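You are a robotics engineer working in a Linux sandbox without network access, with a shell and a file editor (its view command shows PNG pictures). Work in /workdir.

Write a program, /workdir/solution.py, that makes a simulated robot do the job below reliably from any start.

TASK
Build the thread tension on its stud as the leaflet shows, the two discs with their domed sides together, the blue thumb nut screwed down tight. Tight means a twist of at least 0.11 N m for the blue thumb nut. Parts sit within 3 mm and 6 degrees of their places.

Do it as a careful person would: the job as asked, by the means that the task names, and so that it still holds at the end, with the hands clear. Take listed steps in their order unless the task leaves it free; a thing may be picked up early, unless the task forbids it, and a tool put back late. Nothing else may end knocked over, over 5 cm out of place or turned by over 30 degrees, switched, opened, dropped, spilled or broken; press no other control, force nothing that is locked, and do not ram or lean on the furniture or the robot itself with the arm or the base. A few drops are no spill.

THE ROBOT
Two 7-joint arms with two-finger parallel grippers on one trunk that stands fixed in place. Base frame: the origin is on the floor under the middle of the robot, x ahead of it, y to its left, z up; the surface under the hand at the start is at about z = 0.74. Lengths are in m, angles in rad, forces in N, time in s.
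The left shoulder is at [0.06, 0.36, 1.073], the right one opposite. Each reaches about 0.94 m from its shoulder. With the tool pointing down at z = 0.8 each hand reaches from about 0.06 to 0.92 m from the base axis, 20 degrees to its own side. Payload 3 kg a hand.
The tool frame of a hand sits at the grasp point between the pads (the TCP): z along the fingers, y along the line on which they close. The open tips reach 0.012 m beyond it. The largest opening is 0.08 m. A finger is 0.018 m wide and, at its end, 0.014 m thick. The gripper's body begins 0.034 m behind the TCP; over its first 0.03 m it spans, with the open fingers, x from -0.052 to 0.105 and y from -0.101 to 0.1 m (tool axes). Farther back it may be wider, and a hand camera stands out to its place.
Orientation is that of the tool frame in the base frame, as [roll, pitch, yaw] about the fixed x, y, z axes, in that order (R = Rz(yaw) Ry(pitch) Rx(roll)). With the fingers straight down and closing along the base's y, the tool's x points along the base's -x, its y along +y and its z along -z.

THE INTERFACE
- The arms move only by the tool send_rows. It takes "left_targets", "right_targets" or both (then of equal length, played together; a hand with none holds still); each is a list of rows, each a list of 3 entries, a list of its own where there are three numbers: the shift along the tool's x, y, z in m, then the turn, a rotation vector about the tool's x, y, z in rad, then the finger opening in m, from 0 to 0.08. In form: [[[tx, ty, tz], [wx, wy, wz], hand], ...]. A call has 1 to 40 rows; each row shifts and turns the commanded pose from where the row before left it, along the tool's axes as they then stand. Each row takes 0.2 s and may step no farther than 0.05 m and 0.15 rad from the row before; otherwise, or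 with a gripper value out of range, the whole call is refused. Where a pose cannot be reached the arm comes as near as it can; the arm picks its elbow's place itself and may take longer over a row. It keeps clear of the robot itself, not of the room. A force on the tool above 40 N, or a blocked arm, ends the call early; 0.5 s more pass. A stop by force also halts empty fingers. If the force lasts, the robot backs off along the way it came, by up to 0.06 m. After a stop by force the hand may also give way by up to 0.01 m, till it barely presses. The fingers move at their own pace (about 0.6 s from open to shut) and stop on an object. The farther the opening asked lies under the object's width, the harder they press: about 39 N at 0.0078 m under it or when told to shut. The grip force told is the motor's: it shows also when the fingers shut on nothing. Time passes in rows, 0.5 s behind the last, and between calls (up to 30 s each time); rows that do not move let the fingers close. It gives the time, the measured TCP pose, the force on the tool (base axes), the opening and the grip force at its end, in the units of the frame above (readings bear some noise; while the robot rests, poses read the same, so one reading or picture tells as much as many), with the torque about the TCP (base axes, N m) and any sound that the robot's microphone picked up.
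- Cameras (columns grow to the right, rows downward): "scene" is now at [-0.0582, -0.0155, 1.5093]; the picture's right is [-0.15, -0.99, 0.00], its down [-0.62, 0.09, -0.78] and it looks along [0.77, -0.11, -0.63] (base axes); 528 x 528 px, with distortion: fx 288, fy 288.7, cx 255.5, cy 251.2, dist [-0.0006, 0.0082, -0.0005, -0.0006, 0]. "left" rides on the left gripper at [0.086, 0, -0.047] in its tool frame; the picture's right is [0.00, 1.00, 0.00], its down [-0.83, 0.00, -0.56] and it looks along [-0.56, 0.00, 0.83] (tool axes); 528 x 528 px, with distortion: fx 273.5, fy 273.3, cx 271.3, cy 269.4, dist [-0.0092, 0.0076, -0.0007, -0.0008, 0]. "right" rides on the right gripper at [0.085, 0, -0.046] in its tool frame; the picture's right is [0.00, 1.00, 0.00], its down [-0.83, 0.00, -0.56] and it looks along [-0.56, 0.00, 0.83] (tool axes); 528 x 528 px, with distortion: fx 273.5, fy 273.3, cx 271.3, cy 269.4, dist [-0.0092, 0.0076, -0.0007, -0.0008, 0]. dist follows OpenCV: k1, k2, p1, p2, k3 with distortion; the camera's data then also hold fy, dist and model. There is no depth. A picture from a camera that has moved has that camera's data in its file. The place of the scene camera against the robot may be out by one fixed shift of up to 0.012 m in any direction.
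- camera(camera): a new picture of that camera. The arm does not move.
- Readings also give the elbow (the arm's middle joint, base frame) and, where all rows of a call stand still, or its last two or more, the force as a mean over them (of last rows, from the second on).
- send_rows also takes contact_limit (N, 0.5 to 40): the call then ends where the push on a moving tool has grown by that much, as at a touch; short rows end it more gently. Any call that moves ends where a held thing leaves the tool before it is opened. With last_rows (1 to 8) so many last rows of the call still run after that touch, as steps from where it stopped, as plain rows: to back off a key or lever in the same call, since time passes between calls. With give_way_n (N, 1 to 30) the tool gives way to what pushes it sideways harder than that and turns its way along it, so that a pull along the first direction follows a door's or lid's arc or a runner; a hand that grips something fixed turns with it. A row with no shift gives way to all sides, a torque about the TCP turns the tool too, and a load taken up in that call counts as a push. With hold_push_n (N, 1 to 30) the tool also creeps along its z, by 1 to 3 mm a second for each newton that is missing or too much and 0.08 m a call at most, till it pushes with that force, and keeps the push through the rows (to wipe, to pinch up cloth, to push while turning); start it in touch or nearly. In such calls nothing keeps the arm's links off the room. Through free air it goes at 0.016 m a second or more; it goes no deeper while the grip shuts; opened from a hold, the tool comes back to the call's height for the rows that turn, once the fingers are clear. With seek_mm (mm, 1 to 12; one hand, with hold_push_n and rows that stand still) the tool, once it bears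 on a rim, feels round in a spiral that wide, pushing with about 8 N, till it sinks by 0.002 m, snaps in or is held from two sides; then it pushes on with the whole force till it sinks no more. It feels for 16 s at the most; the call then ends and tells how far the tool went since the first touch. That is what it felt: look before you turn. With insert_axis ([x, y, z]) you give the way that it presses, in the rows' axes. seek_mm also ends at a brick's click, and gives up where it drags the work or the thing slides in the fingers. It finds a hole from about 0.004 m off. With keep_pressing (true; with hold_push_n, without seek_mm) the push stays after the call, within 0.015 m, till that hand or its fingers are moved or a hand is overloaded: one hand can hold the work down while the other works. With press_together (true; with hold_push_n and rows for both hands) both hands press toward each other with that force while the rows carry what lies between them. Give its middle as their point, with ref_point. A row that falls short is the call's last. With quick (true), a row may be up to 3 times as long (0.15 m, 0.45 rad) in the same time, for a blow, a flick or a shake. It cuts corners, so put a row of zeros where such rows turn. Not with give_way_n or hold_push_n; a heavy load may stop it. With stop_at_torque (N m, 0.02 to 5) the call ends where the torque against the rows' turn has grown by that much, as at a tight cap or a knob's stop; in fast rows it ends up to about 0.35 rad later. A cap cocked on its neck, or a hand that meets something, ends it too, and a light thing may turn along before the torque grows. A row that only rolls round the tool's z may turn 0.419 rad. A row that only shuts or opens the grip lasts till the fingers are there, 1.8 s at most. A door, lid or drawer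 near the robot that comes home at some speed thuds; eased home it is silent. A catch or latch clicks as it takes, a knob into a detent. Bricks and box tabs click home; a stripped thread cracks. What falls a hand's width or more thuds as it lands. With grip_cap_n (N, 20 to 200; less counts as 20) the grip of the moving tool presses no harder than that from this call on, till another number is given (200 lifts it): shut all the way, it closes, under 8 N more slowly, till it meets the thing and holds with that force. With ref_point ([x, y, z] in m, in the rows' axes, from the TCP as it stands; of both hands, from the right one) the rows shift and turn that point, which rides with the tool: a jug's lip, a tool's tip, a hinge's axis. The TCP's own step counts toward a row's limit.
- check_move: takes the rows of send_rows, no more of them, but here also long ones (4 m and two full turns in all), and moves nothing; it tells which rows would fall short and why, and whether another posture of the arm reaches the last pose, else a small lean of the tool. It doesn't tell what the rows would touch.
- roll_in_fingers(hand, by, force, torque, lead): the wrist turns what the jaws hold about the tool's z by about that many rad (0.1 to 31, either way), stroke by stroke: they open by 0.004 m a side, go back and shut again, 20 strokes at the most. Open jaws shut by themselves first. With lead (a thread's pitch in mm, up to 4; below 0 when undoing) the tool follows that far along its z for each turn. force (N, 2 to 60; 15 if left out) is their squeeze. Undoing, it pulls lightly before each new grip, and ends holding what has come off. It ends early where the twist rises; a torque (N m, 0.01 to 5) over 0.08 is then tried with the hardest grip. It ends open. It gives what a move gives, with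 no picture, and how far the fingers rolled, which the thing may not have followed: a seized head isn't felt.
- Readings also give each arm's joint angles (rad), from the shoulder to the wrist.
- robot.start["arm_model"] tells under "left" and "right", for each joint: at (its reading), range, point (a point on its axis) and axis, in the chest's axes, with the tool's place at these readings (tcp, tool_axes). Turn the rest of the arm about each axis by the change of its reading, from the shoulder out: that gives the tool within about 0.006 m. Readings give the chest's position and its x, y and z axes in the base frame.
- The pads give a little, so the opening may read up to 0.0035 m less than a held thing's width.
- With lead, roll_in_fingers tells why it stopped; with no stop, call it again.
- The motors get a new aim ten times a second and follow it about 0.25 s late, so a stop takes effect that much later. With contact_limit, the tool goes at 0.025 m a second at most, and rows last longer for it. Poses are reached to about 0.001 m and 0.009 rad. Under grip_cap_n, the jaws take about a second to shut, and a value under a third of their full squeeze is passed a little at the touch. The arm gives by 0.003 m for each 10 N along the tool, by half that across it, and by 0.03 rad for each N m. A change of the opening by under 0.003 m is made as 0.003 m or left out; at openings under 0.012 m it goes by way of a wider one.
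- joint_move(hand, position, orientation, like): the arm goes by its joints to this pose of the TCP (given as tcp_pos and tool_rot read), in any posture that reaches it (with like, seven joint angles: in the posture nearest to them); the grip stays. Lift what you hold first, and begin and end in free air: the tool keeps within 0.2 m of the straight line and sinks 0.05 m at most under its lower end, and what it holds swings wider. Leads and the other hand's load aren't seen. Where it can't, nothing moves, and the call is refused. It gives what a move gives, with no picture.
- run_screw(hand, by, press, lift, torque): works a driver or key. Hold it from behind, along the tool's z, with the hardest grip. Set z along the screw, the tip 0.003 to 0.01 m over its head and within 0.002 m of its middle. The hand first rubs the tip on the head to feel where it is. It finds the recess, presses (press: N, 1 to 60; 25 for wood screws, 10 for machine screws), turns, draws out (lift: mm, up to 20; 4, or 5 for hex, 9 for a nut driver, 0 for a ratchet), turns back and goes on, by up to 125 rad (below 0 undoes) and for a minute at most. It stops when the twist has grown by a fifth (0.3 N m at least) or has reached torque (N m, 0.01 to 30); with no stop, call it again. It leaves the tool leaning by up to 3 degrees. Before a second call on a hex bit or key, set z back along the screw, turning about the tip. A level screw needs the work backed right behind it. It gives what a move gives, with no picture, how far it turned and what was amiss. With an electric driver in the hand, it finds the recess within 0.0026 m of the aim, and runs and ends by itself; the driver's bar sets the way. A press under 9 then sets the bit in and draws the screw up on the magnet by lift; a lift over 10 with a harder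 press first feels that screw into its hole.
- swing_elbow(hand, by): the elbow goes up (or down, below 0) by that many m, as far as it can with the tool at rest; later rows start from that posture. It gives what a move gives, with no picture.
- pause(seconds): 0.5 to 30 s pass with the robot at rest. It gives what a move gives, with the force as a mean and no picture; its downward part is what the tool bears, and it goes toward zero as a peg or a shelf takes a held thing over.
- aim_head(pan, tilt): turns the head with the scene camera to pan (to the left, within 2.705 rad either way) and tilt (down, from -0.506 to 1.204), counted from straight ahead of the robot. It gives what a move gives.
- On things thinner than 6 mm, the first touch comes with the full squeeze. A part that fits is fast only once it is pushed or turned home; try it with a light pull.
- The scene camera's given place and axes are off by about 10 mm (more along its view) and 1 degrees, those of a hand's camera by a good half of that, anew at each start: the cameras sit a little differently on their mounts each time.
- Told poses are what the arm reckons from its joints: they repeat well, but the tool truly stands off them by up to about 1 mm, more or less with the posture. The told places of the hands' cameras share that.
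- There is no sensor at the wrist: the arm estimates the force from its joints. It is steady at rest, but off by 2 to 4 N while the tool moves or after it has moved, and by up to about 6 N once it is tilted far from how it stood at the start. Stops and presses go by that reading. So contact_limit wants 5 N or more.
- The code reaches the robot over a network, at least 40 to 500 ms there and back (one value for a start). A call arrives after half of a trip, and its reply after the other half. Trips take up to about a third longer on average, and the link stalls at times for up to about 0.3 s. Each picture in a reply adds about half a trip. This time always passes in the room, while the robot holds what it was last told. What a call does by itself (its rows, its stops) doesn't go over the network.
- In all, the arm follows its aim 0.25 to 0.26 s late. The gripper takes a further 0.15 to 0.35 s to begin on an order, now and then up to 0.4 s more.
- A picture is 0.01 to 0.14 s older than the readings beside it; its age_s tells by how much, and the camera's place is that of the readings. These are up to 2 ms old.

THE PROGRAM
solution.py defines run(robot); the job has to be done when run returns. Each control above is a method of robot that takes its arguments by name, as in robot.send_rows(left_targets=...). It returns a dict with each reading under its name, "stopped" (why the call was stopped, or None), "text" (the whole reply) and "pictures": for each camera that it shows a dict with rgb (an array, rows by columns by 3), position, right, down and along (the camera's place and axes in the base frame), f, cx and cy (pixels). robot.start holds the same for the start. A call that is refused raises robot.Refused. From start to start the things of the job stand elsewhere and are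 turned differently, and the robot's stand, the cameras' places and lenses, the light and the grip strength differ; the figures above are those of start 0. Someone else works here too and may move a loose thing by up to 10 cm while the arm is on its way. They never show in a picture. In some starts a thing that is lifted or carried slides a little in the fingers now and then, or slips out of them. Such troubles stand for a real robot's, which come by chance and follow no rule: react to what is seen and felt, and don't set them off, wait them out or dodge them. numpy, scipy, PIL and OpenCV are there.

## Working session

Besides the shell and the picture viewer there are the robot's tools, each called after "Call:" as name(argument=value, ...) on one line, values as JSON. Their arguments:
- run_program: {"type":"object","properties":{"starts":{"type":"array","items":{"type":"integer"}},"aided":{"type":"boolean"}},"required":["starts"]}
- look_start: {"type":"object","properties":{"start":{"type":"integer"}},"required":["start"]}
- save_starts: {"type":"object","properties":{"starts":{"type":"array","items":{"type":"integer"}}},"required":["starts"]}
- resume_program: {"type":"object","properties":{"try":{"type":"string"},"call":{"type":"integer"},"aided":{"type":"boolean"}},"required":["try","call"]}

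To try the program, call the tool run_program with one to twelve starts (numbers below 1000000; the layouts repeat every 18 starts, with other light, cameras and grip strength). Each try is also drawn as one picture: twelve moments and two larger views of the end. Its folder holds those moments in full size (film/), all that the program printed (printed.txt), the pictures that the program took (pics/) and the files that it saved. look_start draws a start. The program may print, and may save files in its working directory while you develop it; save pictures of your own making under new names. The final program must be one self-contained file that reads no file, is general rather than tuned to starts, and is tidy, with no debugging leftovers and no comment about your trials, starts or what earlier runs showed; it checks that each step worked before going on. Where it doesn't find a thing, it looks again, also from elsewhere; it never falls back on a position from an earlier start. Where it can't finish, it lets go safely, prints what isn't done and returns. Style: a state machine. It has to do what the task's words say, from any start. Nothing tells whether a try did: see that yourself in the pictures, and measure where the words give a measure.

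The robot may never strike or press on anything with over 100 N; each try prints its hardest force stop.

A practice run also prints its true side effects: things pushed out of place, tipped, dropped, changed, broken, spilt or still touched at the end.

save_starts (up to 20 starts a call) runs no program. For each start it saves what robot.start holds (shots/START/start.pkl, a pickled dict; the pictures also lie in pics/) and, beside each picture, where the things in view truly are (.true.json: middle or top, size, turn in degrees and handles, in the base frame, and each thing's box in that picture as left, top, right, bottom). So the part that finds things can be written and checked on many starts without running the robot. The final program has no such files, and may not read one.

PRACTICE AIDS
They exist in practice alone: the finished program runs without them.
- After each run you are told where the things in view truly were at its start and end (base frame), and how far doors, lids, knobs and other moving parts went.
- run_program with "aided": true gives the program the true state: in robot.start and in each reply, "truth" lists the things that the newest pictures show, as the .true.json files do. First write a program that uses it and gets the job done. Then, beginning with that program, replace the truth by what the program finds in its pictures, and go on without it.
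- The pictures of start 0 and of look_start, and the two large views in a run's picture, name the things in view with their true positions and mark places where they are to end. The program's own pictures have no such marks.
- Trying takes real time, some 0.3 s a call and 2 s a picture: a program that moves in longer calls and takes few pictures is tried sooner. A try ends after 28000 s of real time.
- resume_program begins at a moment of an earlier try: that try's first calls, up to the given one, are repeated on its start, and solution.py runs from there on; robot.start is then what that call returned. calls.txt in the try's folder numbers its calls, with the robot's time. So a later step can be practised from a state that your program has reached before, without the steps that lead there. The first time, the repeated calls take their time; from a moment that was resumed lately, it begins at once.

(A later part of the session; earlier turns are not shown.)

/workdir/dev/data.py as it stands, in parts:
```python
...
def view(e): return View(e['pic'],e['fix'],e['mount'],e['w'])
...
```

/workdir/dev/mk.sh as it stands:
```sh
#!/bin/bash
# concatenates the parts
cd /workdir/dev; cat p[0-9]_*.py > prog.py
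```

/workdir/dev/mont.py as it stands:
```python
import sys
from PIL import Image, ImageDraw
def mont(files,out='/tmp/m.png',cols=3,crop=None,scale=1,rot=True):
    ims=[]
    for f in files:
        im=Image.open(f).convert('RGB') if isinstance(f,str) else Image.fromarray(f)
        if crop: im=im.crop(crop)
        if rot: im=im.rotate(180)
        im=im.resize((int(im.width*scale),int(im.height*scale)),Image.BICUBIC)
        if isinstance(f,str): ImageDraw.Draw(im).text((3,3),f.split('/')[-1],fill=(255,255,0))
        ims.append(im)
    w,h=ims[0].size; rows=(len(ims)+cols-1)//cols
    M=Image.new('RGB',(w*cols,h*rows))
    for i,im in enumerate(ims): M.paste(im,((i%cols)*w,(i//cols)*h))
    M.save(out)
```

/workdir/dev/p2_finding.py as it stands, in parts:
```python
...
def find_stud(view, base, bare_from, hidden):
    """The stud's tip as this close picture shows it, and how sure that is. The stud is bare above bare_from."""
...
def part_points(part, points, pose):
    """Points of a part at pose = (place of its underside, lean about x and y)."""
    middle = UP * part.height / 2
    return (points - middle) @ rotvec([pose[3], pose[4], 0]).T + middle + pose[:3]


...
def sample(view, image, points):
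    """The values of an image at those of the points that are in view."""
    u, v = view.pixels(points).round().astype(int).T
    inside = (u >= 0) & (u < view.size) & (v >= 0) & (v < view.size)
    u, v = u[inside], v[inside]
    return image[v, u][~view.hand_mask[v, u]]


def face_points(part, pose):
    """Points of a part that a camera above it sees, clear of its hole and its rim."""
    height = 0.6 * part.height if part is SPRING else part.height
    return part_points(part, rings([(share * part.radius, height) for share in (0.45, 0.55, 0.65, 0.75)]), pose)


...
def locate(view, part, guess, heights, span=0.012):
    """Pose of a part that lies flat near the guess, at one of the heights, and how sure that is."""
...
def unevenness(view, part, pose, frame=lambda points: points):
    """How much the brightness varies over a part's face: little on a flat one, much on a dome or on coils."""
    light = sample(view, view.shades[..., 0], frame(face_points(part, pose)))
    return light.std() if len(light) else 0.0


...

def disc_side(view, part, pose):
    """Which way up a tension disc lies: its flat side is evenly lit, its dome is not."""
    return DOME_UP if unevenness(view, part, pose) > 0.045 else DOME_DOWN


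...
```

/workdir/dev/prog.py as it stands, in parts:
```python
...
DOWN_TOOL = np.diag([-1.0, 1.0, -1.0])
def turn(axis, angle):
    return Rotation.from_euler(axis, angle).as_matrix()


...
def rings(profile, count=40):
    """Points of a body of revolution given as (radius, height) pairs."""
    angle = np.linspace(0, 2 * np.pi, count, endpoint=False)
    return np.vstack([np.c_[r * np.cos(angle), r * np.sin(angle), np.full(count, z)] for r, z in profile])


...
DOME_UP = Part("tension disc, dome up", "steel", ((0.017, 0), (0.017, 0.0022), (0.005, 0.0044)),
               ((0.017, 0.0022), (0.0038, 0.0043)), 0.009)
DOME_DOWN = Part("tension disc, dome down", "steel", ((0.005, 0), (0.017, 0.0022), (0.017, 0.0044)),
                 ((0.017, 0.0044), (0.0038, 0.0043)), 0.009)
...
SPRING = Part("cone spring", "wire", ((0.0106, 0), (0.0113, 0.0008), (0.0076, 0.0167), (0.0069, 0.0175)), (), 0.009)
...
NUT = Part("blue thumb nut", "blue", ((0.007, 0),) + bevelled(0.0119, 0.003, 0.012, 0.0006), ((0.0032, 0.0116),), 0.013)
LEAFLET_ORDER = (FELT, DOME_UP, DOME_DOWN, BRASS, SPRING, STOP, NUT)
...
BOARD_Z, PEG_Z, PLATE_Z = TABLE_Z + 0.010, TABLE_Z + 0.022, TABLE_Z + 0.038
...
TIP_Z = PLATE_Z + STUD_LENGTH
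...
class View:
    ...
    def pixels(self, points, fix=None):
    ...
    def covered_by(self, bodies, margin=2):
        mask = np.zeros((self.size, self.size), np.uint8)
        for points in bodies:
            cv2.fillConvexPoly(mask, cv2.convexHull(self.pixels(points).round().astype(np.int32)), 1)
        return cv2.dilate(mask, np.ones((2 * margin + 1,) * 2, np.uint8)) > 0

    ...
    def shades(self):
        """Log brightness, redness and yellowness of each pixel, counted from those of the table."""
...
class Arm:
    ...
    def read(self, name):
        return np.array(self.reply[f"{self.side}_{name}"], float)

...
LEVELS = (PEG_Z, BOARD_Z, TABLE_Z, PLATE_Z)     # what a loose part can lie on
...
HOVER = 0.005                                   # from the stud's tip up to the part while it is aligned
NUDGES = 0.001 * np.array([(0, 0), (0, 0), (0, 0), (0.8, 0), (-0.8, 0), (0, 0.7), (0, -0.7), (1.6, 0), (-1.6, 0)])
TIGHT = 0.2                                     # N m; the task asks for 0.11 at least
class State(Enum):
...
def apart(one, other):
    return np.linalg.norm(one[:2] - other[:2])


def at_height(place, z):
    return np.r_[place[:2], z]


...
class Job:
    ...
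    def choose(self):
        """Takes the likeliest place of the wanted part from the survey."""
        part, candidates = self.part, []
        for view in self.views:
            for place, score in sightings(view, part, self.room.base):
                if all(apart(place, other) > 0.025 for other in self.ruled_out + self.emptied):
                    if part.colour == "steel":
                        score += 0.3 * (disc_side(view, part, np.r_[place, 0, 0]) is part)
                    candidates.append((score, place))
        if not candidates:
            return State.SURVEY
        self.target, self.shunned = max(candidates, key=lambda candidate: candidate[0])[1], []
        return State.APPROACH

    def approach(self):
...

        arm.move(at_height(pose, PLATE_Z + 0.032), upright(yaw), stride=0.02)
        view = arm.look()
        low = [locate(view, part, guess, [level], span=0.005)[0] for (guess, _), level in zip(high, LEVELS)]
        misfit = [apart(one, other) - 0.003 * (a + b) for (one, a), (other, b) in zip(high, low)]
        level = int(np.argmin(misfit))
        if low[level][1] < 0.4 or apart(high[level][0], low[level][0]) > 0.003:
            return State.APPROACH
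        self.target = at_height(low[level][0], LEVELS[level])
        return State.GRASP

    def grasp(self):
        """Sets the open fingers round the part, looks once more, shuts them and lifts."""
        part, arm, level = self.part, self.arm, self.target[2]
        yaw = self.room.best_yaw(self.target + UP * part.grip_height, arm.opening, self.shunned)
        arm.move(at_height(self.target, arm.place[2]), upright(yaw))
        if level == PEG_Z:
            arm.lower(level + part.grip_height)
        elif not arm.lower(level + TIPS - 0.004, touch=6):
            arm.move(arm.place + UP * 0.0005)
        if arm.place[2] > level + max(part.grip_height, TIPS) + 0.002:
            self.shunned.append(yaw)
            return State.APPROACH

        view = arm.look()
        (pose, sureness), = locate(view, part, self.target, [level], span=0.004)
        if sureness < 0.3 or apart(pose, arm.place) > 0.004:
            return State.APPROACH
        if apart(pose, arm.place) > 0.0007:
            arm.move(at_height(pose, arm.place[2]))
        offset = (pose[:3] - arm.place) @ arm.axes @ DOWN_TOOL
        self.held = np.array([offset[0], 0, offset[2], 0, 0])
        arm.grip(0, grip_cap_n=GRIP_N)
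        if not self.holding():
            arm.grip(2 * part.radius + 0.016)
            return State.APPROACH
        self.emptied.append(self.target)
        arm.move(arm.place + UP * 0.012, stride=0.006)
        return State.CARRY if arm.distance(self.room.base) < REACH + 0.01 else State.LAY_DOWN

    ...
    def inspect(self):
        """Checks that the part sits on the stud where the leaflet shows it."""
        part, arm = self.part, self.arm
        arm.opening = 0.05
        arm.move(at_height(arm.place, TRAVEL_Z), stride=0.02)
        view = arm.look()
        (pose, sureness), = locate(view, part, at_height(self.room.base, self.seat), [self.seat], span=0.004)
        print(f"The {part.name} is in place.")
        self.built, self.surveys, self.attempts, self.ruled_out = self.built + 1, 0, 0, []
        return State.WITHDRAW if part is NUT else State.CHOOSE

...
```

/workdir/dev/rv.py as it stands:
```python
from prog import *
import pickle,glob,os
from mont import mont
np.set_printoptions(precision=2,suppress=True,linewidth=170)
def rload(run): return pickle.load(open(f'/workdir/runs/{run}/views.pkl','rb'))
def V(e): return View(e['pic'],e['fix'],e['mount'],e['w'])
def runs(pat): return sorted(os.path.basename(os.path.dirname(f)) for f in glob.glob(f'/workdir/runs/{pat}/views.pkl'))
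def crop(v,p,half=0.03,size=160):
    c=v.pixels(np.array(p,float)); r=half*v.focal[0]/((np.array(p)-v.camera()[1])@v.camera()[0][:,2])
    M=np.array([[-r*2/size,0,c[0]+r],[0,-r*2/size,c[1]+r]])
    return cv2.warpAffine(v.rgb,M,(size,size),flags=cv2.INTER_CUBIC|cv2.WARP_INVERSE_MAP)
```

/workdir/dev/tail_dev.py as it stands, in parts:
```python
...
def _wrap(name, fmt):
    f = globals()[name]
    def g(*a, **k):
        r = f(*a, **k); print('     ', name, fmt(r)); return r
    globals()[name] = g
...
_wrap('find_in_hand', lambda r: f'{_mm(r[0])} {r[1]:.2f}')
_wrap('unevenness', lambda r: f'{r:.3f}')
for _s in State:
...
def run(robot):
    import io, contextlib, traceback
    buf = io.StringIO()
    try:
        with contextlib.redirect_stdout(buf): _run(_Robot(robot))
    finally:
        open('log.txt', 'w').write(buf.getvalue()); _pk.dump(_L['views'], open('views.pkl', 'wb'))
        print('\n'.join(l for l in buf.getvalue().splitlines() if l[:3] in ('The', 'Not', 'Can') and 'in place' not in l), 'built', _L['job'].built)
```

View /tmp/m.png

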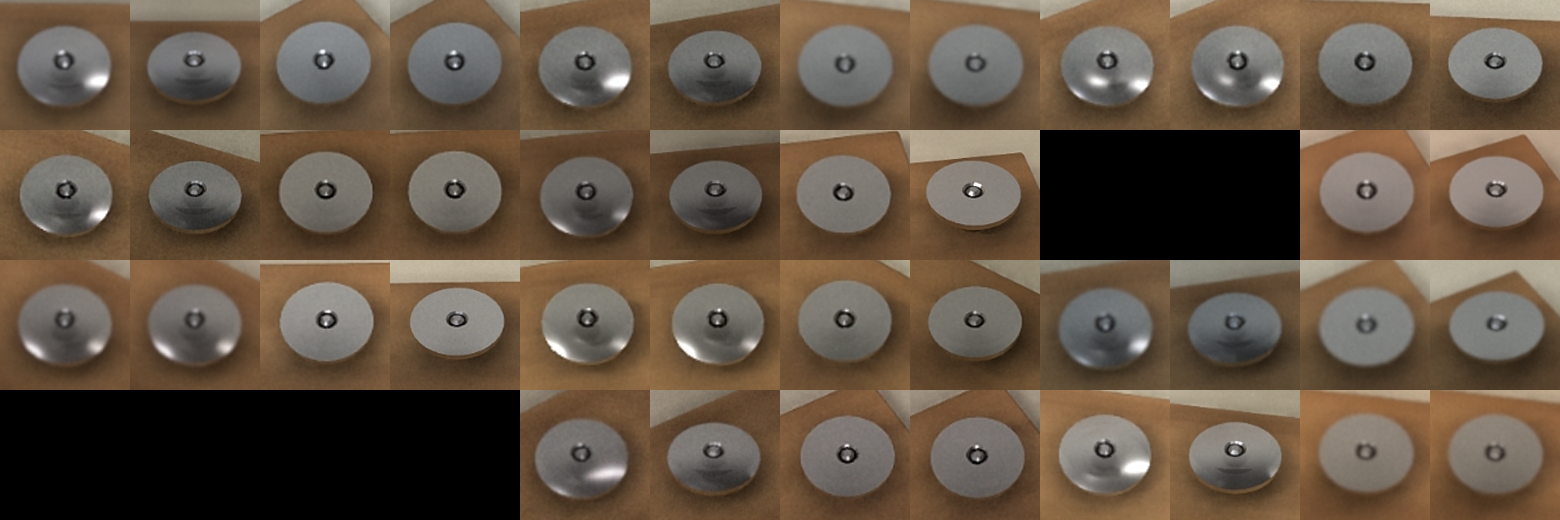

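```bash
cd /workdir/dev; grep -A4 -E '^APPROACH.*built2' ../runs/014_start1/log.txt | cut -c1-200 | head -24;  grep -A4 -E '^APPROACH.*built1' ../runs/014_start4/log.txt | cut -c1-200 | head -8; python - <<'E'
from rv import *
L=rload('014_start1')
for i,e in enumerate(L):
    if e['built']==2 and e['state']=='APPROACH':
        v=V(e); t=[t for t in e['truth'] if t['name']=='tension disc' and t['tilt']>90][0]
        for pose,s in locate(v,DOME_DOWN,np.array(t['centre'])-[0,0,.0022],[PEG_Z]):
            pts=face_points(DOME_DOWN,pose)
            l=sample(v,v.shades[...,0],pts); print(i,s,l.std(),len(l)); print(l.reshape(4,-1))
        break
E
```

```text
APPROACH t77.8 #64 built2 [750.7 -151.5 762.0] [-0.2 0.0 -8.1 -1.6 6.0]
  view23 #67 right tcp[749.8 -150.7 858.2] yaw0.00 w0.0501 truth[([0.796, 0.108, 0.784], 0), ([0.748, -0.149, 0.764], 180)]
      locate [748.4 -148.5 763.0]0.70 [756.0 -145.9 750.0]0.36 [761.4 -143.9 740.0]0.28 [737.7 -148.7 778.0]0.51
      unevenness 0.101
CHOOSE t86.6 #67 built2 [750.7 -151.5 762.0] [-0.2 0.0 -8.1 -1.6 6.0]
--
APPROACH t93.1 #71 built2 [750.7 -151.5 762.0] [-0.2 0.0 -8.1 -1.6 6.0]
  view26 #74 right tcp[749.7 -150.1 857.9] yaw0.00 w0.0499 truth[([0.796, 0.108, 0.784], 0), ([0.748, -0.149, 0.764], 180)]
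      locate [748.2 -148.9 762.6]0.70 [756.5 -149.7 750.1]0.37 [762.6 -144.6 740.0]0.24 [737.0 -149.7 778.0]0.49
      unevenness 0.103
CHOOSE t99.5 #74 built2 [750.7 -151.5 762.0] [-0.2 0.0 -8.1 -1.6 6.0]
--
APPROACH t105.6 #78 built2 [754.6 -150.4 762.0] [-0.2 0.0 -8.1 -1.6 6.0]
  view29 #81 right tcp[753.6 -151.4 858.2] yaw0.00 w0.0499 truth[([0.796, 0.108, 0.784], 0), ([0.748, -0.149, 0.764], 180)]
      locate [748.3 -149.1 762.5]0.70 [755.0 -146.7 750.0]0.38 [761.0 -144.6 740.0]0.25 [737.7 -149.5 778.0]0.46
      unevenness 0.129
CHOOSE t111.6 #81 built2 [754.6 -150.4 762.0] [-0.2 0.0 -8.1 -1.6 6.0]
--
APPROACH t118.4 #85 built2 [750.1 -150.4 762.0] [-0.2 0.0 -8.1 -1.6 6.0]
  view32 #88 right tcp[750.6 -150.0 859.7] yaw0.00 w0.0499 truth[([0.796, 0.108, 0.784], 0), ([0.748, -0.149, 0.764], 180)]
      locate [748.8 -148.6 762.7]0.98 [755.9 -146.0 750.1]0.34 [762.0 -144.1 740.0]0.29 [738.1 -148.9 777.8]0.42
      unevenness 0.109
CHOOSE t124.0 #88 built2 [750.1 -150.4 762.0] [-0.2 0.0 -8.1 -1.6 6.0]
--
APPROACH t44.9 #40 built1 [605.6 -263.4 762.0] [0.1 -0.1 -8.4 0.4 26.9]
  view17 #42 right tcp[605.3 -263.1 858.2] yaw0.00 w0.05 truth[([0.66, 0.201, 0.764], 0), ([0.603, -0.262, 0.764], 180)]
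      locate [605.8 -262.5 762.4]0.98 [613.5 -260.1 750.1]0.37 [619.9 -258.5 740.0]0.27 [593.6 -262.4 777.9]0.48
      unevenness 0.064
  view18 #44 right tcp[605.2 -262.2 809.8] yaw0.00 w0.05 truth[([0.66, 0.201, 0.764], 0), ([0.603, -0.262, 0.764], 180)]
23 0.6885245901639344 0.100503385 160
[[-0.2  -0.19 -0.19 -0.2  -0.22 -0.22 -0.22 -0.23 -0.26 -0.26 -0.28 -0.3  -0.31 -0.34 -0.35 -0.37 -0.39 -0.42 -0.44 -0.44 -0.45 -0.45 -0.44 -0.43 -0.4  -0.38 -0.35
  -0.35 -0.33 -0.31 -0.3  -0.28 -0.27 -0.26 -0.24 -0.24 -0.23 -0.21 -0.19 -0.21]
 [-0.19 -0.19 -0.19 -0.2  -0.22 -0.22 -0.23 -0.25 -0.25 -0.26 -0.28 -0.31 -0.32 -0.35 -0.37 -0.39 -0.39 -0.43 -0.44 -0.48 -0.5  -0.48 -0.47 -0.45 -0.43 -0.41 -0.37
  -0.36 -0.34 -0.31 -0.28 -0.26 -0.25 -0.24 -0.24 -0.22 -0.21 -0.21 -0.19 -0.2 ]
 [-0.2  -0.19 -0.21 -0.2  -0.2  -0.21 -0.22 -0.24 -0.25 -0.28 -0.29 -0.3  -0.33 -0.36 -0.37 -0.39 -0.41 -0.44 -0.45 -0.47 -0.5  -0.5  -0.49 -0.48 -0.45 -0.43 -0.39
  -0.37 -0.32 -0.3  -0.29 -0.28 -0.25 -0.24 -0.22 -0.22 -0.21 -0.21 -0.2  -0.2 ]
 [-0.2  -0.19 -0.2  -0.19 -0.2  -0.21 -0.23 -0.23 -0.24 -0.26 -0.28 -0.32 -0.34 -0.38 -0.38 -0.4  -0.4  -0.44 -0.46 -0.5  -0.54 -0.53 -0.52 -0.51 -0.48 -0.44 -0.4
  -0.37 -0.34 -0.3  -0.28 -0.26 -0.25 -0.23 -0.21 -0.22 -0.21 -0.21 -0.19 -0.19]]
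```

```bash
cd /workdir/dev; cat > t_disc1.py <<'E'
from rv import *
ims=[]
for r in runs('014_*'):
    L=rload(r); got={0:[],180:[]}
    for i,e in enumerate(L):
        if e['state'] not in('APPROACH',): continue
        v=V(e)
        for t in e['truth']:
            if t['name']=='tension disc' and np.linalg.norm(np.array(t['centre'][:2])-v.tcp[:2])<0.01 and abs(t['centre'][2]-.764)<.002:
                c=crop(v,t['centre'],0.024,130); l=np.log(c[...,1].astype(float)+6); m=np.median(l[45:85,30:100])
                got[0 if t['tilt']<90 else 180].append(cv2.applyColorMap(np.clip((l-m)*300+128,0,255).astype(np.uint8),cv2.COLORMAP_TURBO)[...,::-1].copy())
    z=np.zeros((130,130,3),np.uint8)
    ims+=(got[0]+[z,z])[:2]+(got[180]+[z,z])[:2]
mont(ims,cols=12,rot=False)
E
python t_disc1.py
```

```text
(no output)
```

View /tmp/m.png

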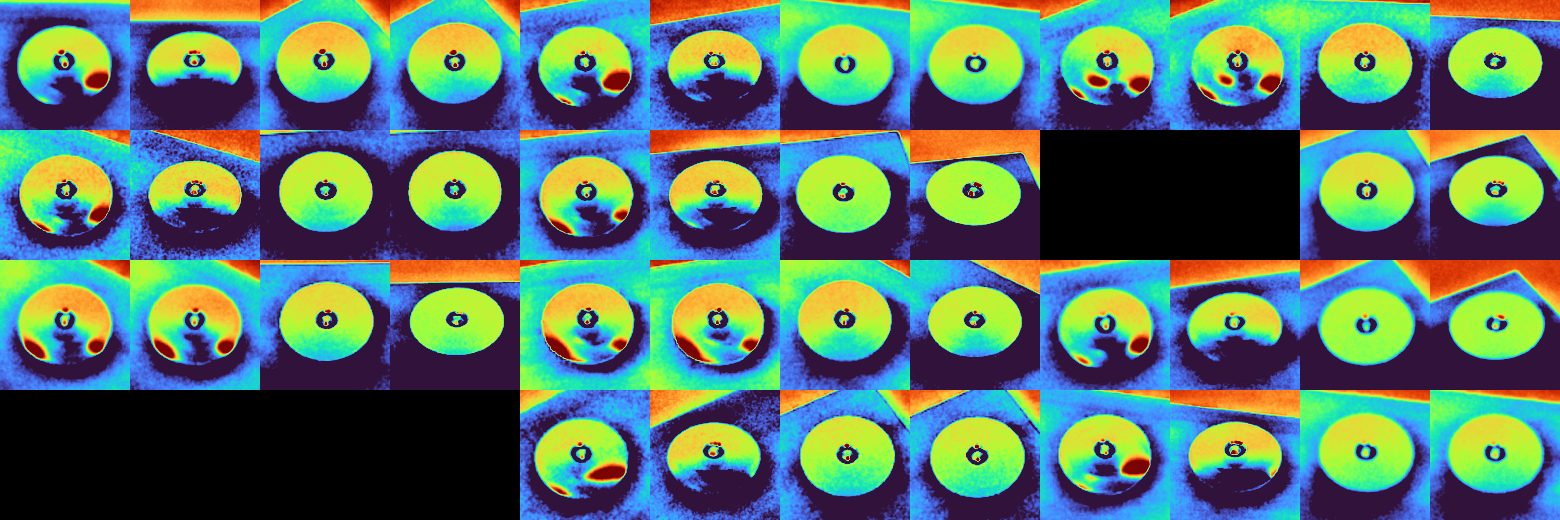

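```bash
cd /workdir/dev; cat > t_disc2.py <<'E'
from rv import *
import collections
def hole_rise(view,part,pose,frame=lambda p:p):
    """height of the hole's dark ring above the rim's top"""
    rim=0.0022 if part is DOME_UP else 0.0044
    light=view.shades[...,0]
    def ring(r,z):
        px=view.pixels(frame(part_points(part,rings([(r,z)]),pose))).astype(np.float32)
        return cv2.remap(light,px[None],None,cv2.INTER_LINEAR)[0]
    hs=np.arange(-0.002,0.0046,0.0001)
    sc=[np.sqrt(np.maximum(ring(0.0048,rim+h)-ring(0.0032,rim+h),0)).mean() for h in hs]
    return hs[np.argmax(sc)]*1e3
def harm(view,part,pose):
    l=sample(view,view.shades[...,0],face_points(part,pose))
    if len(l)!=160: return np.nan
    a=np.tile(np.linspace(0,2*np.pi,40,endpoint=False),4)
    A=np.c_[np.ones(160),np.cos(a),np.sin(a),np.cos(2*a),np.sin(2*a)]
    return (l-A@np.linalg.lstsq(A,l,rcond=None)[0]).std()
res=collections.defaultdict(list)
for r in runs('01[34]_*'):
    L=rload(r)
    for i,e in enumerate(L):
        v=V(e)
        for t in e['truth']:
            if t['name']!='tension disc': continue
            c=np.array(t['centre']); side=0 if t['tilt']<90 else 180
            d=np.linalg.norm(c[:2]-v.tcp[:2]); h=v.tcp[2]-c[2]
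            if e['state']=='SURVEY': tag='survey'
            elif d>0.01: continue
            elif e['state'] in('APPROACH','GRASP'): tag='high' if h>0.07 else 'low' if h>0.03 else 'grasp'
            elif e['state']=='INSPECT' and e['built']==(1 if side==0 else 2): tag='insp'
            elif e['state']=='ALIGN' and e['built'] in(1,2) and h<0.015: tag='hand'
            else: continue
            part=DOME_UP
            z=c[2]-0.0022
            (pose,s),=locate(v,part,np.r_[c[:2],z],[z],span=0.006)
            if s<0.3: res[tag,side,'unsure'].append([s,0,0,0]); continue
            res[tag,side].append([s,unevenness(v,part,pose),harm(v,part,pose),hole_rise(v,part,pose)])
np.set_printoptions(precision=3)
for k in sorted(res,key=str):
    a=np.array(res[k]); print(k,len(a)); 
    if len(k)==2: print('    ',' | '.join(n+' '+str(np.nanpercentile(a[:,j],[0,10,50,90,100])) for j,n in enumerate(['s','std','res','rise'])))
E
python t_disc2.py
```

```text
('grasp', 0) 10
     s [0.827 0.873 0.911 0.946 0.95 ] | std [0.218 0.221 0.238 0.258 0.272] | res [0.096 0.1   0.109 0.113 0.114] | rise [1.6  1.78 1.9  2.02 2.2 ]
('grasp', 180) 8
     s [0.827 0.846 0.892 0.932 0.935] | std [0.042 0.043 0.056 0.145 0.159] | res [0.022 0.027 0.036 0.134 0.146] | rise [-0.4  -0.33 -0.15 -0.07  0.  ]
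('hand', 0) 25
     s [0.574 0.641 0.815 0.967 0.981] | std [0.221 0.226 0.249 0.28  0.319] | res [nan nan nan nan nan] | rise [2.1  2.2  2.3  2.86 3.  ]
('hand', 180) 20
     s [0.398 0.421 0.901 0.981 0.99 ] | std [0.033 0.04  0.062 0.077 0.095] | res [0.042 0.042 0.042 0.042 0.042] | rise [-0.2  -0.11  0.05  0.4   0.5 ]
('hand', 180, 'unsure') 1
('high', 0) 37
     s [0.796 0.829 0.886 1.    1.   ] | std [0.141 0.159 0.19  0.203 0.233] | res [0.051 0.053 0.067 0.154 0.163] | rise [0.7  0.9  1.3  1.44 1.5 ]
('high', 180) 50
     s [0.709 0.742 0.961 1.    1.   ] | std [0.016 0.049 0.061 0.107 0.123] | res [0.006 0.01  0.015 0.021 0.025] | rise [-1.8 -1.8 -1.5 -1.  -0.8]
('insp', 0) 9
     s [0.746 0.747 0.787 0.866 0.917] | std [0.163 0.182 0.2   0.216 0.22 ] | res [0.049 0.053 0.06  0.068 0.077] | rise [1.6  1.6  1.8  1.94 2.1 ]
('insp', 180) 4
     s [0.623 0.652 0.729 0.742 0.744] | std [0.084 0.085 0.089 0.097 0.1  ] | res [0.054 0.058 0.068 0.074 0.076] | rise [-0.3  -0.3  -0.25  0.08  0.2 ]
('low', 0) 10
     s [0.849 0.86  0.919 0.966 0.97 ] | std [0.176 0.199 0.224 0.233 0.252] | res [0.069 0.072 0.078 0.091 0.093] | rise [1.5 1.5 1.6 1.7 1.7]
('low', 180) 8
     s [0.615 0.707 0.814 0.876 0.883] | std [0.009 0.01  0.022 0.051 0.055] | res [0.007 0.008 0.011 0.022 0.023] | rise [-0.9  -0.83 -0.7  -0.5  -0.5 ]
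('survey', 0) 118
     s [0.32  0.559 0.757 0.936 1.   ] | std [0.023 0.077 0.163 0.3   0.355] | res [0.026 0.054 0.095 0.156 0.254] | rise [-2.    0.07  1.8   3.33  4.5 ]
('survey', 0, 'unsure') 42
('survey', 180) 128
     s [0.38  0.6   0.909 1.    1.   ] | std [0.009 0.014 0.038 0.083 0.204] | res [0.008 0.012 0.026 0.055 0.134] | rise [-2.  -1.9 -0.9  0.6  4.5]
('survey', 180, 'unsure') 32
numpy/lib/_nanfunctions_impl.py:1406: RuntimeWarning: All-NaN slice encountered
  return _nanquantile_unchecked(
```

```bash
cd /workdir/dev; cat > t_moves.py <<'E'
from rv import *
import sys
for r in runs(sys.argv[1]):
    L=rload(r); last={}
    for i,e in enumerate(L):
        v=V(e)
        for t in e['truth']:
            k=(t['name'],t['tilt']>90); c=np.array(t.get('centre',t.get('top')))
            if k in last and np.linalg.norm(last[k]-c)>0.003 and np.linalg.norm(c[:2]-v.tcp[:2])>0.01 and np.linalg.norm(c[:2]-e['base'][:2])>0.01: print(r,i,e['state'],e['built'],k,last[k],c,t['tilt'])
            last[k]=c
print(sorted(last)); print(L[0]['truth'][:3])
E
sed -i 's/precision=2/precision=3/' rv.py; python t_moves.py '01[34]_*'; grep -A14 'left the tool' ../runs/014_start6/log.txt | cut -c1-190; grep -h find_in_hand ../runs/014_*/log.txt | awk '{print $NF}' | sort -n | awk '{a[NR]=$1} END{print a[1],a[2],a[3],a[5],a[int(NR/10)],a[int(NR/2)],NR}';  grep -h find_stud ../runs/014_*/log.txt | awk '{print $NF}' | sort -n | awk '{a[NR]=$1} END{print a[1],a[2],a[3],a[5],a[int(NR/10)],a[int(NR/2)],NR}'
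```

```text
014_start6 51 SURVEY 6 ('blue thumb nut', False) [0.657 0.246 0.768] [0.652 0.085 0.746] 0
014_start7 5 SURVEY 0 ('red felt washer', False) [ 0.775 -0.127  0.764] [ 0.73  -0.016  0.742] 0
[('black stop washer', False), ('blue thumb nut', False), ('brass release washer', False), ('cone spring', False), ('leaflet', False), ('long peg board', False), ('red felt washer', False), ('short peg board', False), ('tension disc', False), ('tension disc', True)]
[{'name': 'red felt washer', 'centre': [0.695, -0.13, 0.764], 'size': [0.03, 0.03, 0.004], 'yaw': -99.0, 'tilt': 0, 'foot_top_z': [0.762, 0.766]}, {'name': 'tension disc', 'centre': [0.652, 0.22, 0.764], 'size': [0.034, 0.034, 0.004], 'yaw': -100.0, 'tilt': 0, 'foot_top_z': [0.762, 0.766]}, {'name': 'tension disc', 'centre': [0.684, -0.195, 0.764], 'size': [0.034, 0.034, 0.004], 'yaw': -99.0, 'tilt': 180, 'foot_top_z': [0.762, 0.766]}]
    #140 t209.6 STOP stopped in row 11 (left hand): the held thing left the tool |  z=[0.6912, 0.0246, 0.8588] w=0.0
ALIGN t209.6 #140 built6 [657.2 246.5 762.0] [-0.2 0.0 -12.1 0.0 0.0]
The blue thumb nut has left the fingers; looking for it.
SURVEY t211.2 #141 built6 [657.2 246.5 762.0] [-0.2 0.0 -12.1 0.0 0.0]
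  view51 #143 left tcp[550.0 210.2 1080.1] yaw0.00 w0.0801 truth[([0.652, 0.085, 0.746], 0)]
  view52 #145 right tcp[550.2 -209.1 1079.8] yaw0.00 w0.0801 truth[([0.652, 0.085, 0.746], 0)]
CHOOSE t217.0 #145 built6 [657.2 246.5 762.0] [-0.2 0.0 -12.1 0.0 0.0]
APPROACH t217.0 #145 built6 [643.0 91.3 762.0] [-0.2 0.0 -12.1 0.0 0.0]
  view53 #148 left tcp[643.0 91.0 858.0] yaw-0.53 w0.0399 truth[([0.652, 0.085, 0.746], 0)]
      locate [638.5 92.2 761.9]0.56 [645.8 87.9 750.0]0.43 [652.6 85.1 739.7]1.00 [632.0 96.9 778.0]0.41
  view54 #150 left tcp[652.1 84.5 810.0] yaw-0.53 w0.0399 truth[([0.652, 0.085, 0.746], 0)]
      locate [636.5 95.7 762.1]0.47
      locate [644.1 89.6 750.0]0.51
      locate [652.2 85.0 739.6]0.97
      locate [629.8 100.2 777.9]0.22
0.22 0.40 0.42 0.49 0.81 0.96 126
0.87 0.87 0.87 0.88 0.90 0.93 126
```

```bash
cd /workdir/dev; python - <<'E'
from rv import *
from scipy.optimize import least_squares
L=rload('014_start7'); vs=[V(L[i]) for i in (8,9,10)]
px=np.array([[213,325],[718-528,270],[1140-1056,45]]); px=527-px
r=least_squares(lambda p: np.concatenate([v.pixels(p)-q for v,q in zip(vs,px)]),[.7,0,.79]); print(r.x,r.fun)
b=L[8]['base']; print(b,(r.x-b[:3])@turn('z',b[3]))
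mont([crop(v,r.x,0.025,400) for v in vs],rot=False)
for run in runs('01[34]_*'):
    for e in rload(run):
        if e['state']=='INSPECT' and e['built']==6: print(run,[(t['name'][:5],t['centre'],t['tilt']) for t in e['truth'] if abs(t['centre'][0]-e['base'][0])<.02 and abs(t['centre'][1]-e['base'][1])<.02],e['base'])
E
```

```text
[0.726 0.024 0.786] [ 1.514 -1.51   1.153 -0.615 -1.197  0.638]
[0.7   0.051 0.778 0.142] [ 0.021 -0.03   0.008]
013_start0 [('red f', [0.669, -0.175, 0.78], 0), ('tensi', [0.669, -0.175, 0.784], 0), ('tensi', [0.669, -0.175, 0.789], 180), ('brass', [0.669, -0.175, 0.793], 0), ('cone ', [0.669, -0.174, 0.804], 0), ('black', [0.669, -0.175, 0.814], 0), ('blue ', [0.669, -0.175, 0.822], 0)] [ 0.667 -0.177  0.778 -0.205]
013_start17 [('red f', [0.78, -0.109, 0.78], 0), ('tensi', [0.78, -0.109, 0.784], 0), ('tensi', [0.78, -0.11, 0.789], 180), ('brass', [0.78, -0.109, 0.793], 0), ('cone ', [0.78, -0.109, 0.804], 0), ('black', [0.78, -0.109, 0.814], 0), ('blue ', [0.78, -0.11, 0.822], 0)] [ 0.781 -0.111  0.778 -0.143]
014_start2 [('red f', [0.668, -0.026, 0.78], 0), ('tensi', [0.668, -0.026, 0.784], 0), ('tensi', [0.668, -0.026, 0.789], 180), ('brass', [0.668, -0.026, 0.793], 0), ('cone ', [0.667, -0.026, 0.804], 0), ('black', [0.669, -0.026, 0.814], 0), ('blue ', [0.669, -0.026, 0.822], 0)] [ 0.669 -0.027  0.778  0.002]
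014_start6 [('red f', [0.692, 0.022, 0.78], 0), ('tensi', [0.692, 0.022, 0.784], 0), ('tensi', [0.692, 0.022, 0.789], 180), ('brass', [0.692, 0.022, 0.793], 0), ('cone ', [0.691, 0.022, 0.804], 0), ('black', [0.693, 0.022, 0.814], 0), ('blue ', [0.692, 0.022, 0.822], 0)] [0.693 0.022 0.778 0.094]
```

View /tmp/m.png

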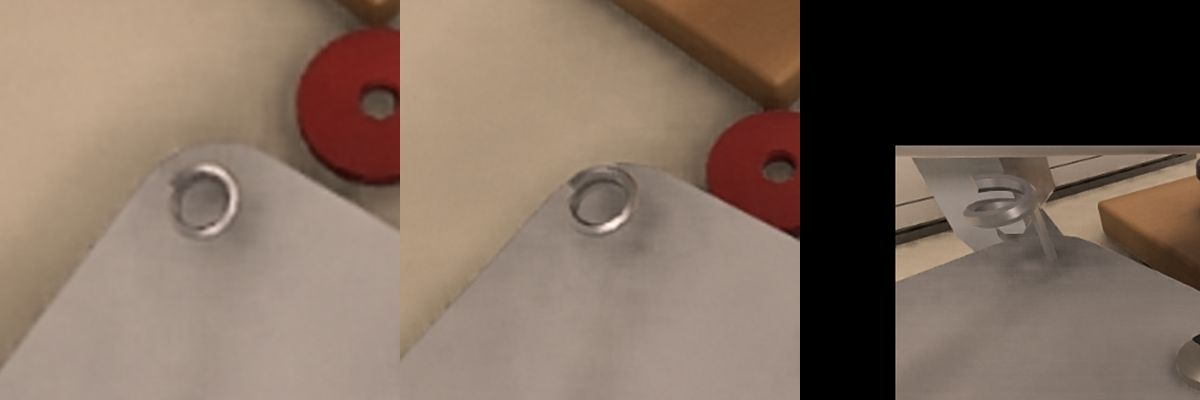

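```bash
cd /workdir/dev; cat > t_insp.py <<'E'
from rv import *
import sys,collections
res=collections.defaultdict(list)
for r in runs(sys.argv[1]):
    for i,e in enumerate(rload(r)):
        if e['state']!='INSPECT': continue
        v=V(e); b=e['built']; part=LEAFLET_ORDER[b]; seat=PLATE_Z+sum(p.height for p in LEAFLET_ORDER[:b])
        stack=rings(((0.017,PLATE_Z),(0.017,min(seat+part.height,.795)),(0.012,seat+part.height)))+at_height(e['base'],0)
        tip,s0=find_stud(v,e['base'],seat+part.height if b<6 else TIP_Z-0.002,v.hand_mask|v.covered_by([stack],3))
        (pose,s),=locate(v,part,at_height(tip,seat),[seat],span=0.005)
        res[b].append([s0,s,*(1e3*((pose[:3]-tip)@v.tool_axes@DOWN_TOOL)[:2]),1e3*(tip[2]-TIP_Z)])
for b in sorted(res): print(b,len(res[b]),np.min(res[b],0).round(2),np.max(res[b],0).round(2))
E
python t_insp.py '01[34]_*'; ls ../runs/014_start6/film; python -c "
from mont import mont
mont(['../start0/pics/000_scene.png'],cols=1,scale=2,rot=False)"
```

```text
0 13 [ 0.93  0.94 -0.54 -0.62 -0.45] [0.98 0.99 0.76 0.21 0.94]
1 13 [ 0.93  0.68 -0.3  -0.78 -0.29] [0.99 0.9  0.83 0.24 0.71]
2 4 [ 0.95  0.66 -0.66 -0.59 -0.64] [ 0.99  0.73 -0.49  0.02  0.26]
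3 4 [ 0.95  0.85 -0.38 -0.5  -0.66] [0.98 0.97 0.16 0.1  0.33]
4 4 [ 0.93  0.8  -0.44 -0.14 -0.49] [0.98 0.87 0.16 0.98 0.84]
5 4 [ 0.96  0.48 -0.11 -0.72 -0.71] [0.98 0.94 0.55 0.38 0.23]
6 4 [ 0.94  0.96  0.29  0.08 -0.47] [0.97 0.99 1.04 0.47 0.92]
00_0s.png
01_25s.png
02_43s.png
03_70s.png
04_94s.png
05_118s.png
06_144s.png
07_185s.png
08_233s.png
09_315s.png
10_378s.png
11_467s.png
```

View /workdir/runs/014_start6/film.png

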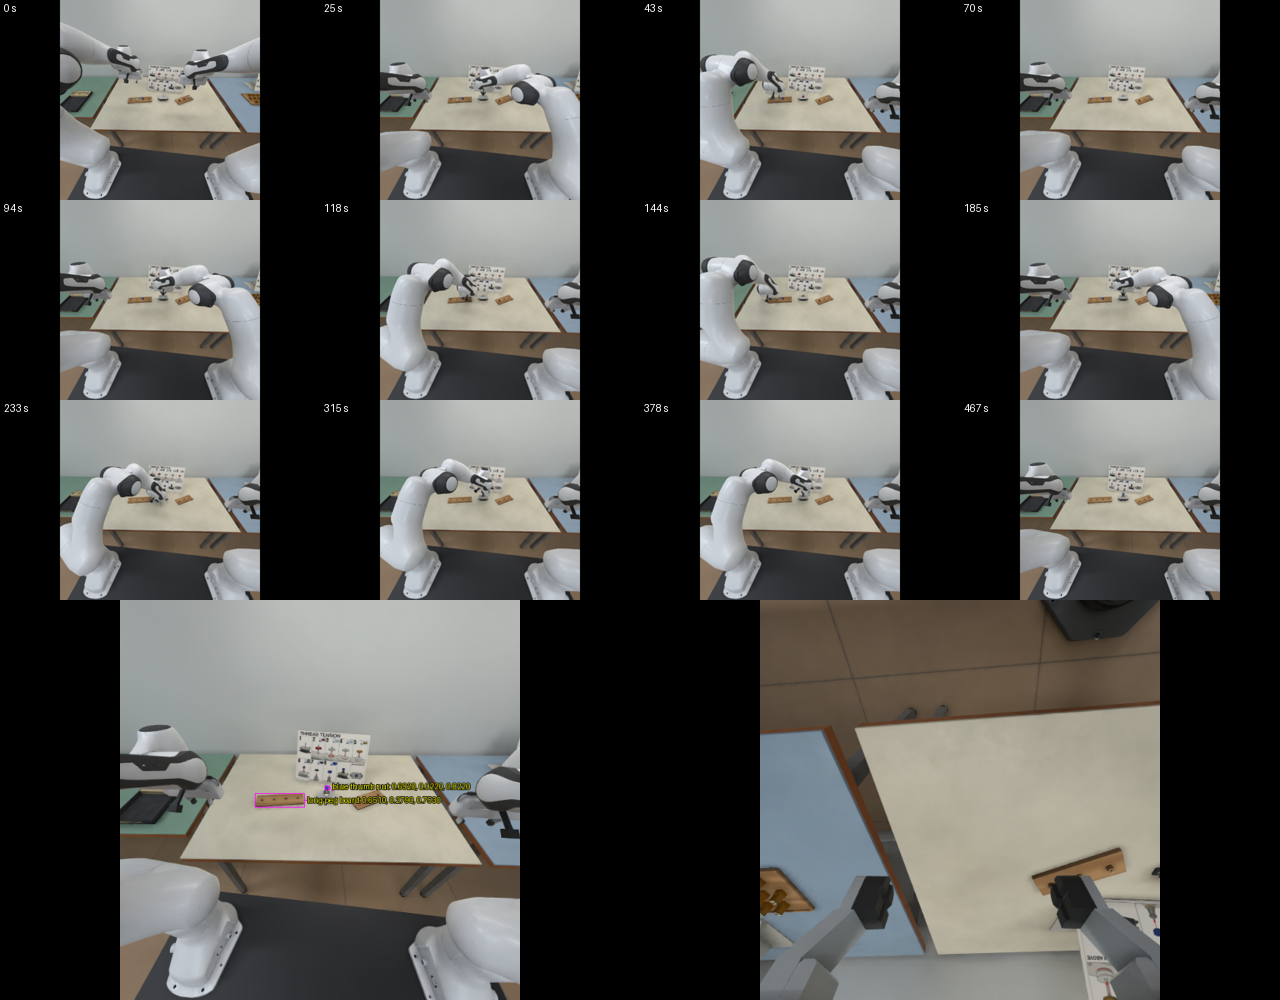

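```bash
cd /workdir/dev; cp -r /workdir/dev /tmp/dev_014; python - <<'E'
import re
s=open('p2_finding.py').read()
a=s.index('def disc_side'); 
s=s[:a]+'''def hole_rise(view, part, pose):
    """How far the hole of a tension disc stands above its rim: 2 mm on the domed side, nothing on the other."""
    def light(radius, z):
        where = view.pixels(part_points(part, rings([(radius, z)]), pose)).astype(np.float32)
        return cv2.remap(view.shades[..., 0], where[None], None, cv2.INTER_LINEAR)
    rim, rises = part.creases[0][1], np.arange(-0.002, 0.0046, 0.0001)
    return max(rises, key=lambda rise: np.sqrt((light(0.0048, rim + rise) - light(0.0032, rim + rise)).clip(0)).mean())


def disc_side(view, part, pose):
    """Which way up a tension disc lies, from near by: the dome carries the hole higher and is lit less evenly."""
    domed = (unevenness(view, part, pose) - 0.13) / 0.05 + (hole_rise(view, part, pose) - 0.0005) / 0.001
    return DOME_UP if domed > 0 else DOME_DOWN


def is_part(view, part, pose):
    if part is SPRING:
        return unevenness(view, part, pose) > 0.1
    return part.colour != "steel" or disc_side(view, part, pose) is part
'''
open('p2_finding.py','w').write(s)
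s=open('p5_job.py').read()
s=s.replace('''                        score += 0.3 * (disc_side(view, part, np.r_[place, 0, 0]) is part)
''','''                        score += 0.3 * ((unevenness(view, part, np.r_[place, 0, 0]) > 0.06) == (part is DOME_UP))
''')
s=s.replace('''        self.target = at_height(low[level][0], LEVELS[level])
''','''        if not is_part(view, part, low[level][0]):
            self.ruled_out.append(self.target)
            return State.CHOOSE
        self.target = at_height(low[level][0], LEVELS[level])
''')
s=s.replace('''        if sureness < 0.3 or apart(pose, arm.place) > 0.004:
            return State.APPROACH
''','''        if sureness < 0.5:      # the base may hide it from here
            pose = self.target
        if apart(pose, arm.place) > 0.004:
            return State.APPROACH
''')
s=s.replace('''NUDGES = 0.001 * np.array([(0, 0), (0, 0), (0, 0), (0.8, 0), (-0.8, 0), (0, 0.7), (0, -0.7), (1.6, 0), (-1.6, 0)])''',
'''NUDGES = 0.001 * np.array([(0.2, 0), (0.8, 0), (-0.4, 0), (0.5, 0.6), (0.5, -0.6), (1.4, 0), (-1, 0), (0, 1), (0, -1)])''')
s=s.replace('''        (pose, sureness), = locate(view, part, at_height(self.room.base, self.seat), [self.seat], span=0.004)
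''','''        top = self.seat + part.height
        stack = rings(((DOME_UP.radius, PLATE_Z), (DOME_UP.radius, min(top, 0.795)), (NUT.radius, top)))
        hidden = view.hand_mask | view.covered_by([stack + at_height(self.room.base, 0)], 3)
        tip, _ = find_stud(view, self.room.base, min(top, TIP_Z - 0.002), hidden)
        (pose, sureness), = locate(view, part, at_height(tip, self.seat), [self.seat], span=0.005)
        if sureness < 0.35 or apart(pose, tip) > 0.0025 or not is_part(view, part, pose):
            print(f"The {part.name} is not in its place.")
            return State.SURVEY
''')
open('p5_job.py','w').write(s)
s=open('tail_dev.py').read()
s=s.replace("_wrap('unevenness'","_wrap('hole_rise', lambda r: f'{r*1e3:.1f}')\n_wrap('unevenness'")
s=s.replace("and 'in place' not in l","and 'is in place' not in l")
open('tail_dev.py','w').write(s)
E
./mk.sh; cat prog.py tail_dev.py > ../solution.py; python -c "import sys; sys.path.insert(0,'/workdir'); import solution"
```

```text
(no output)
```

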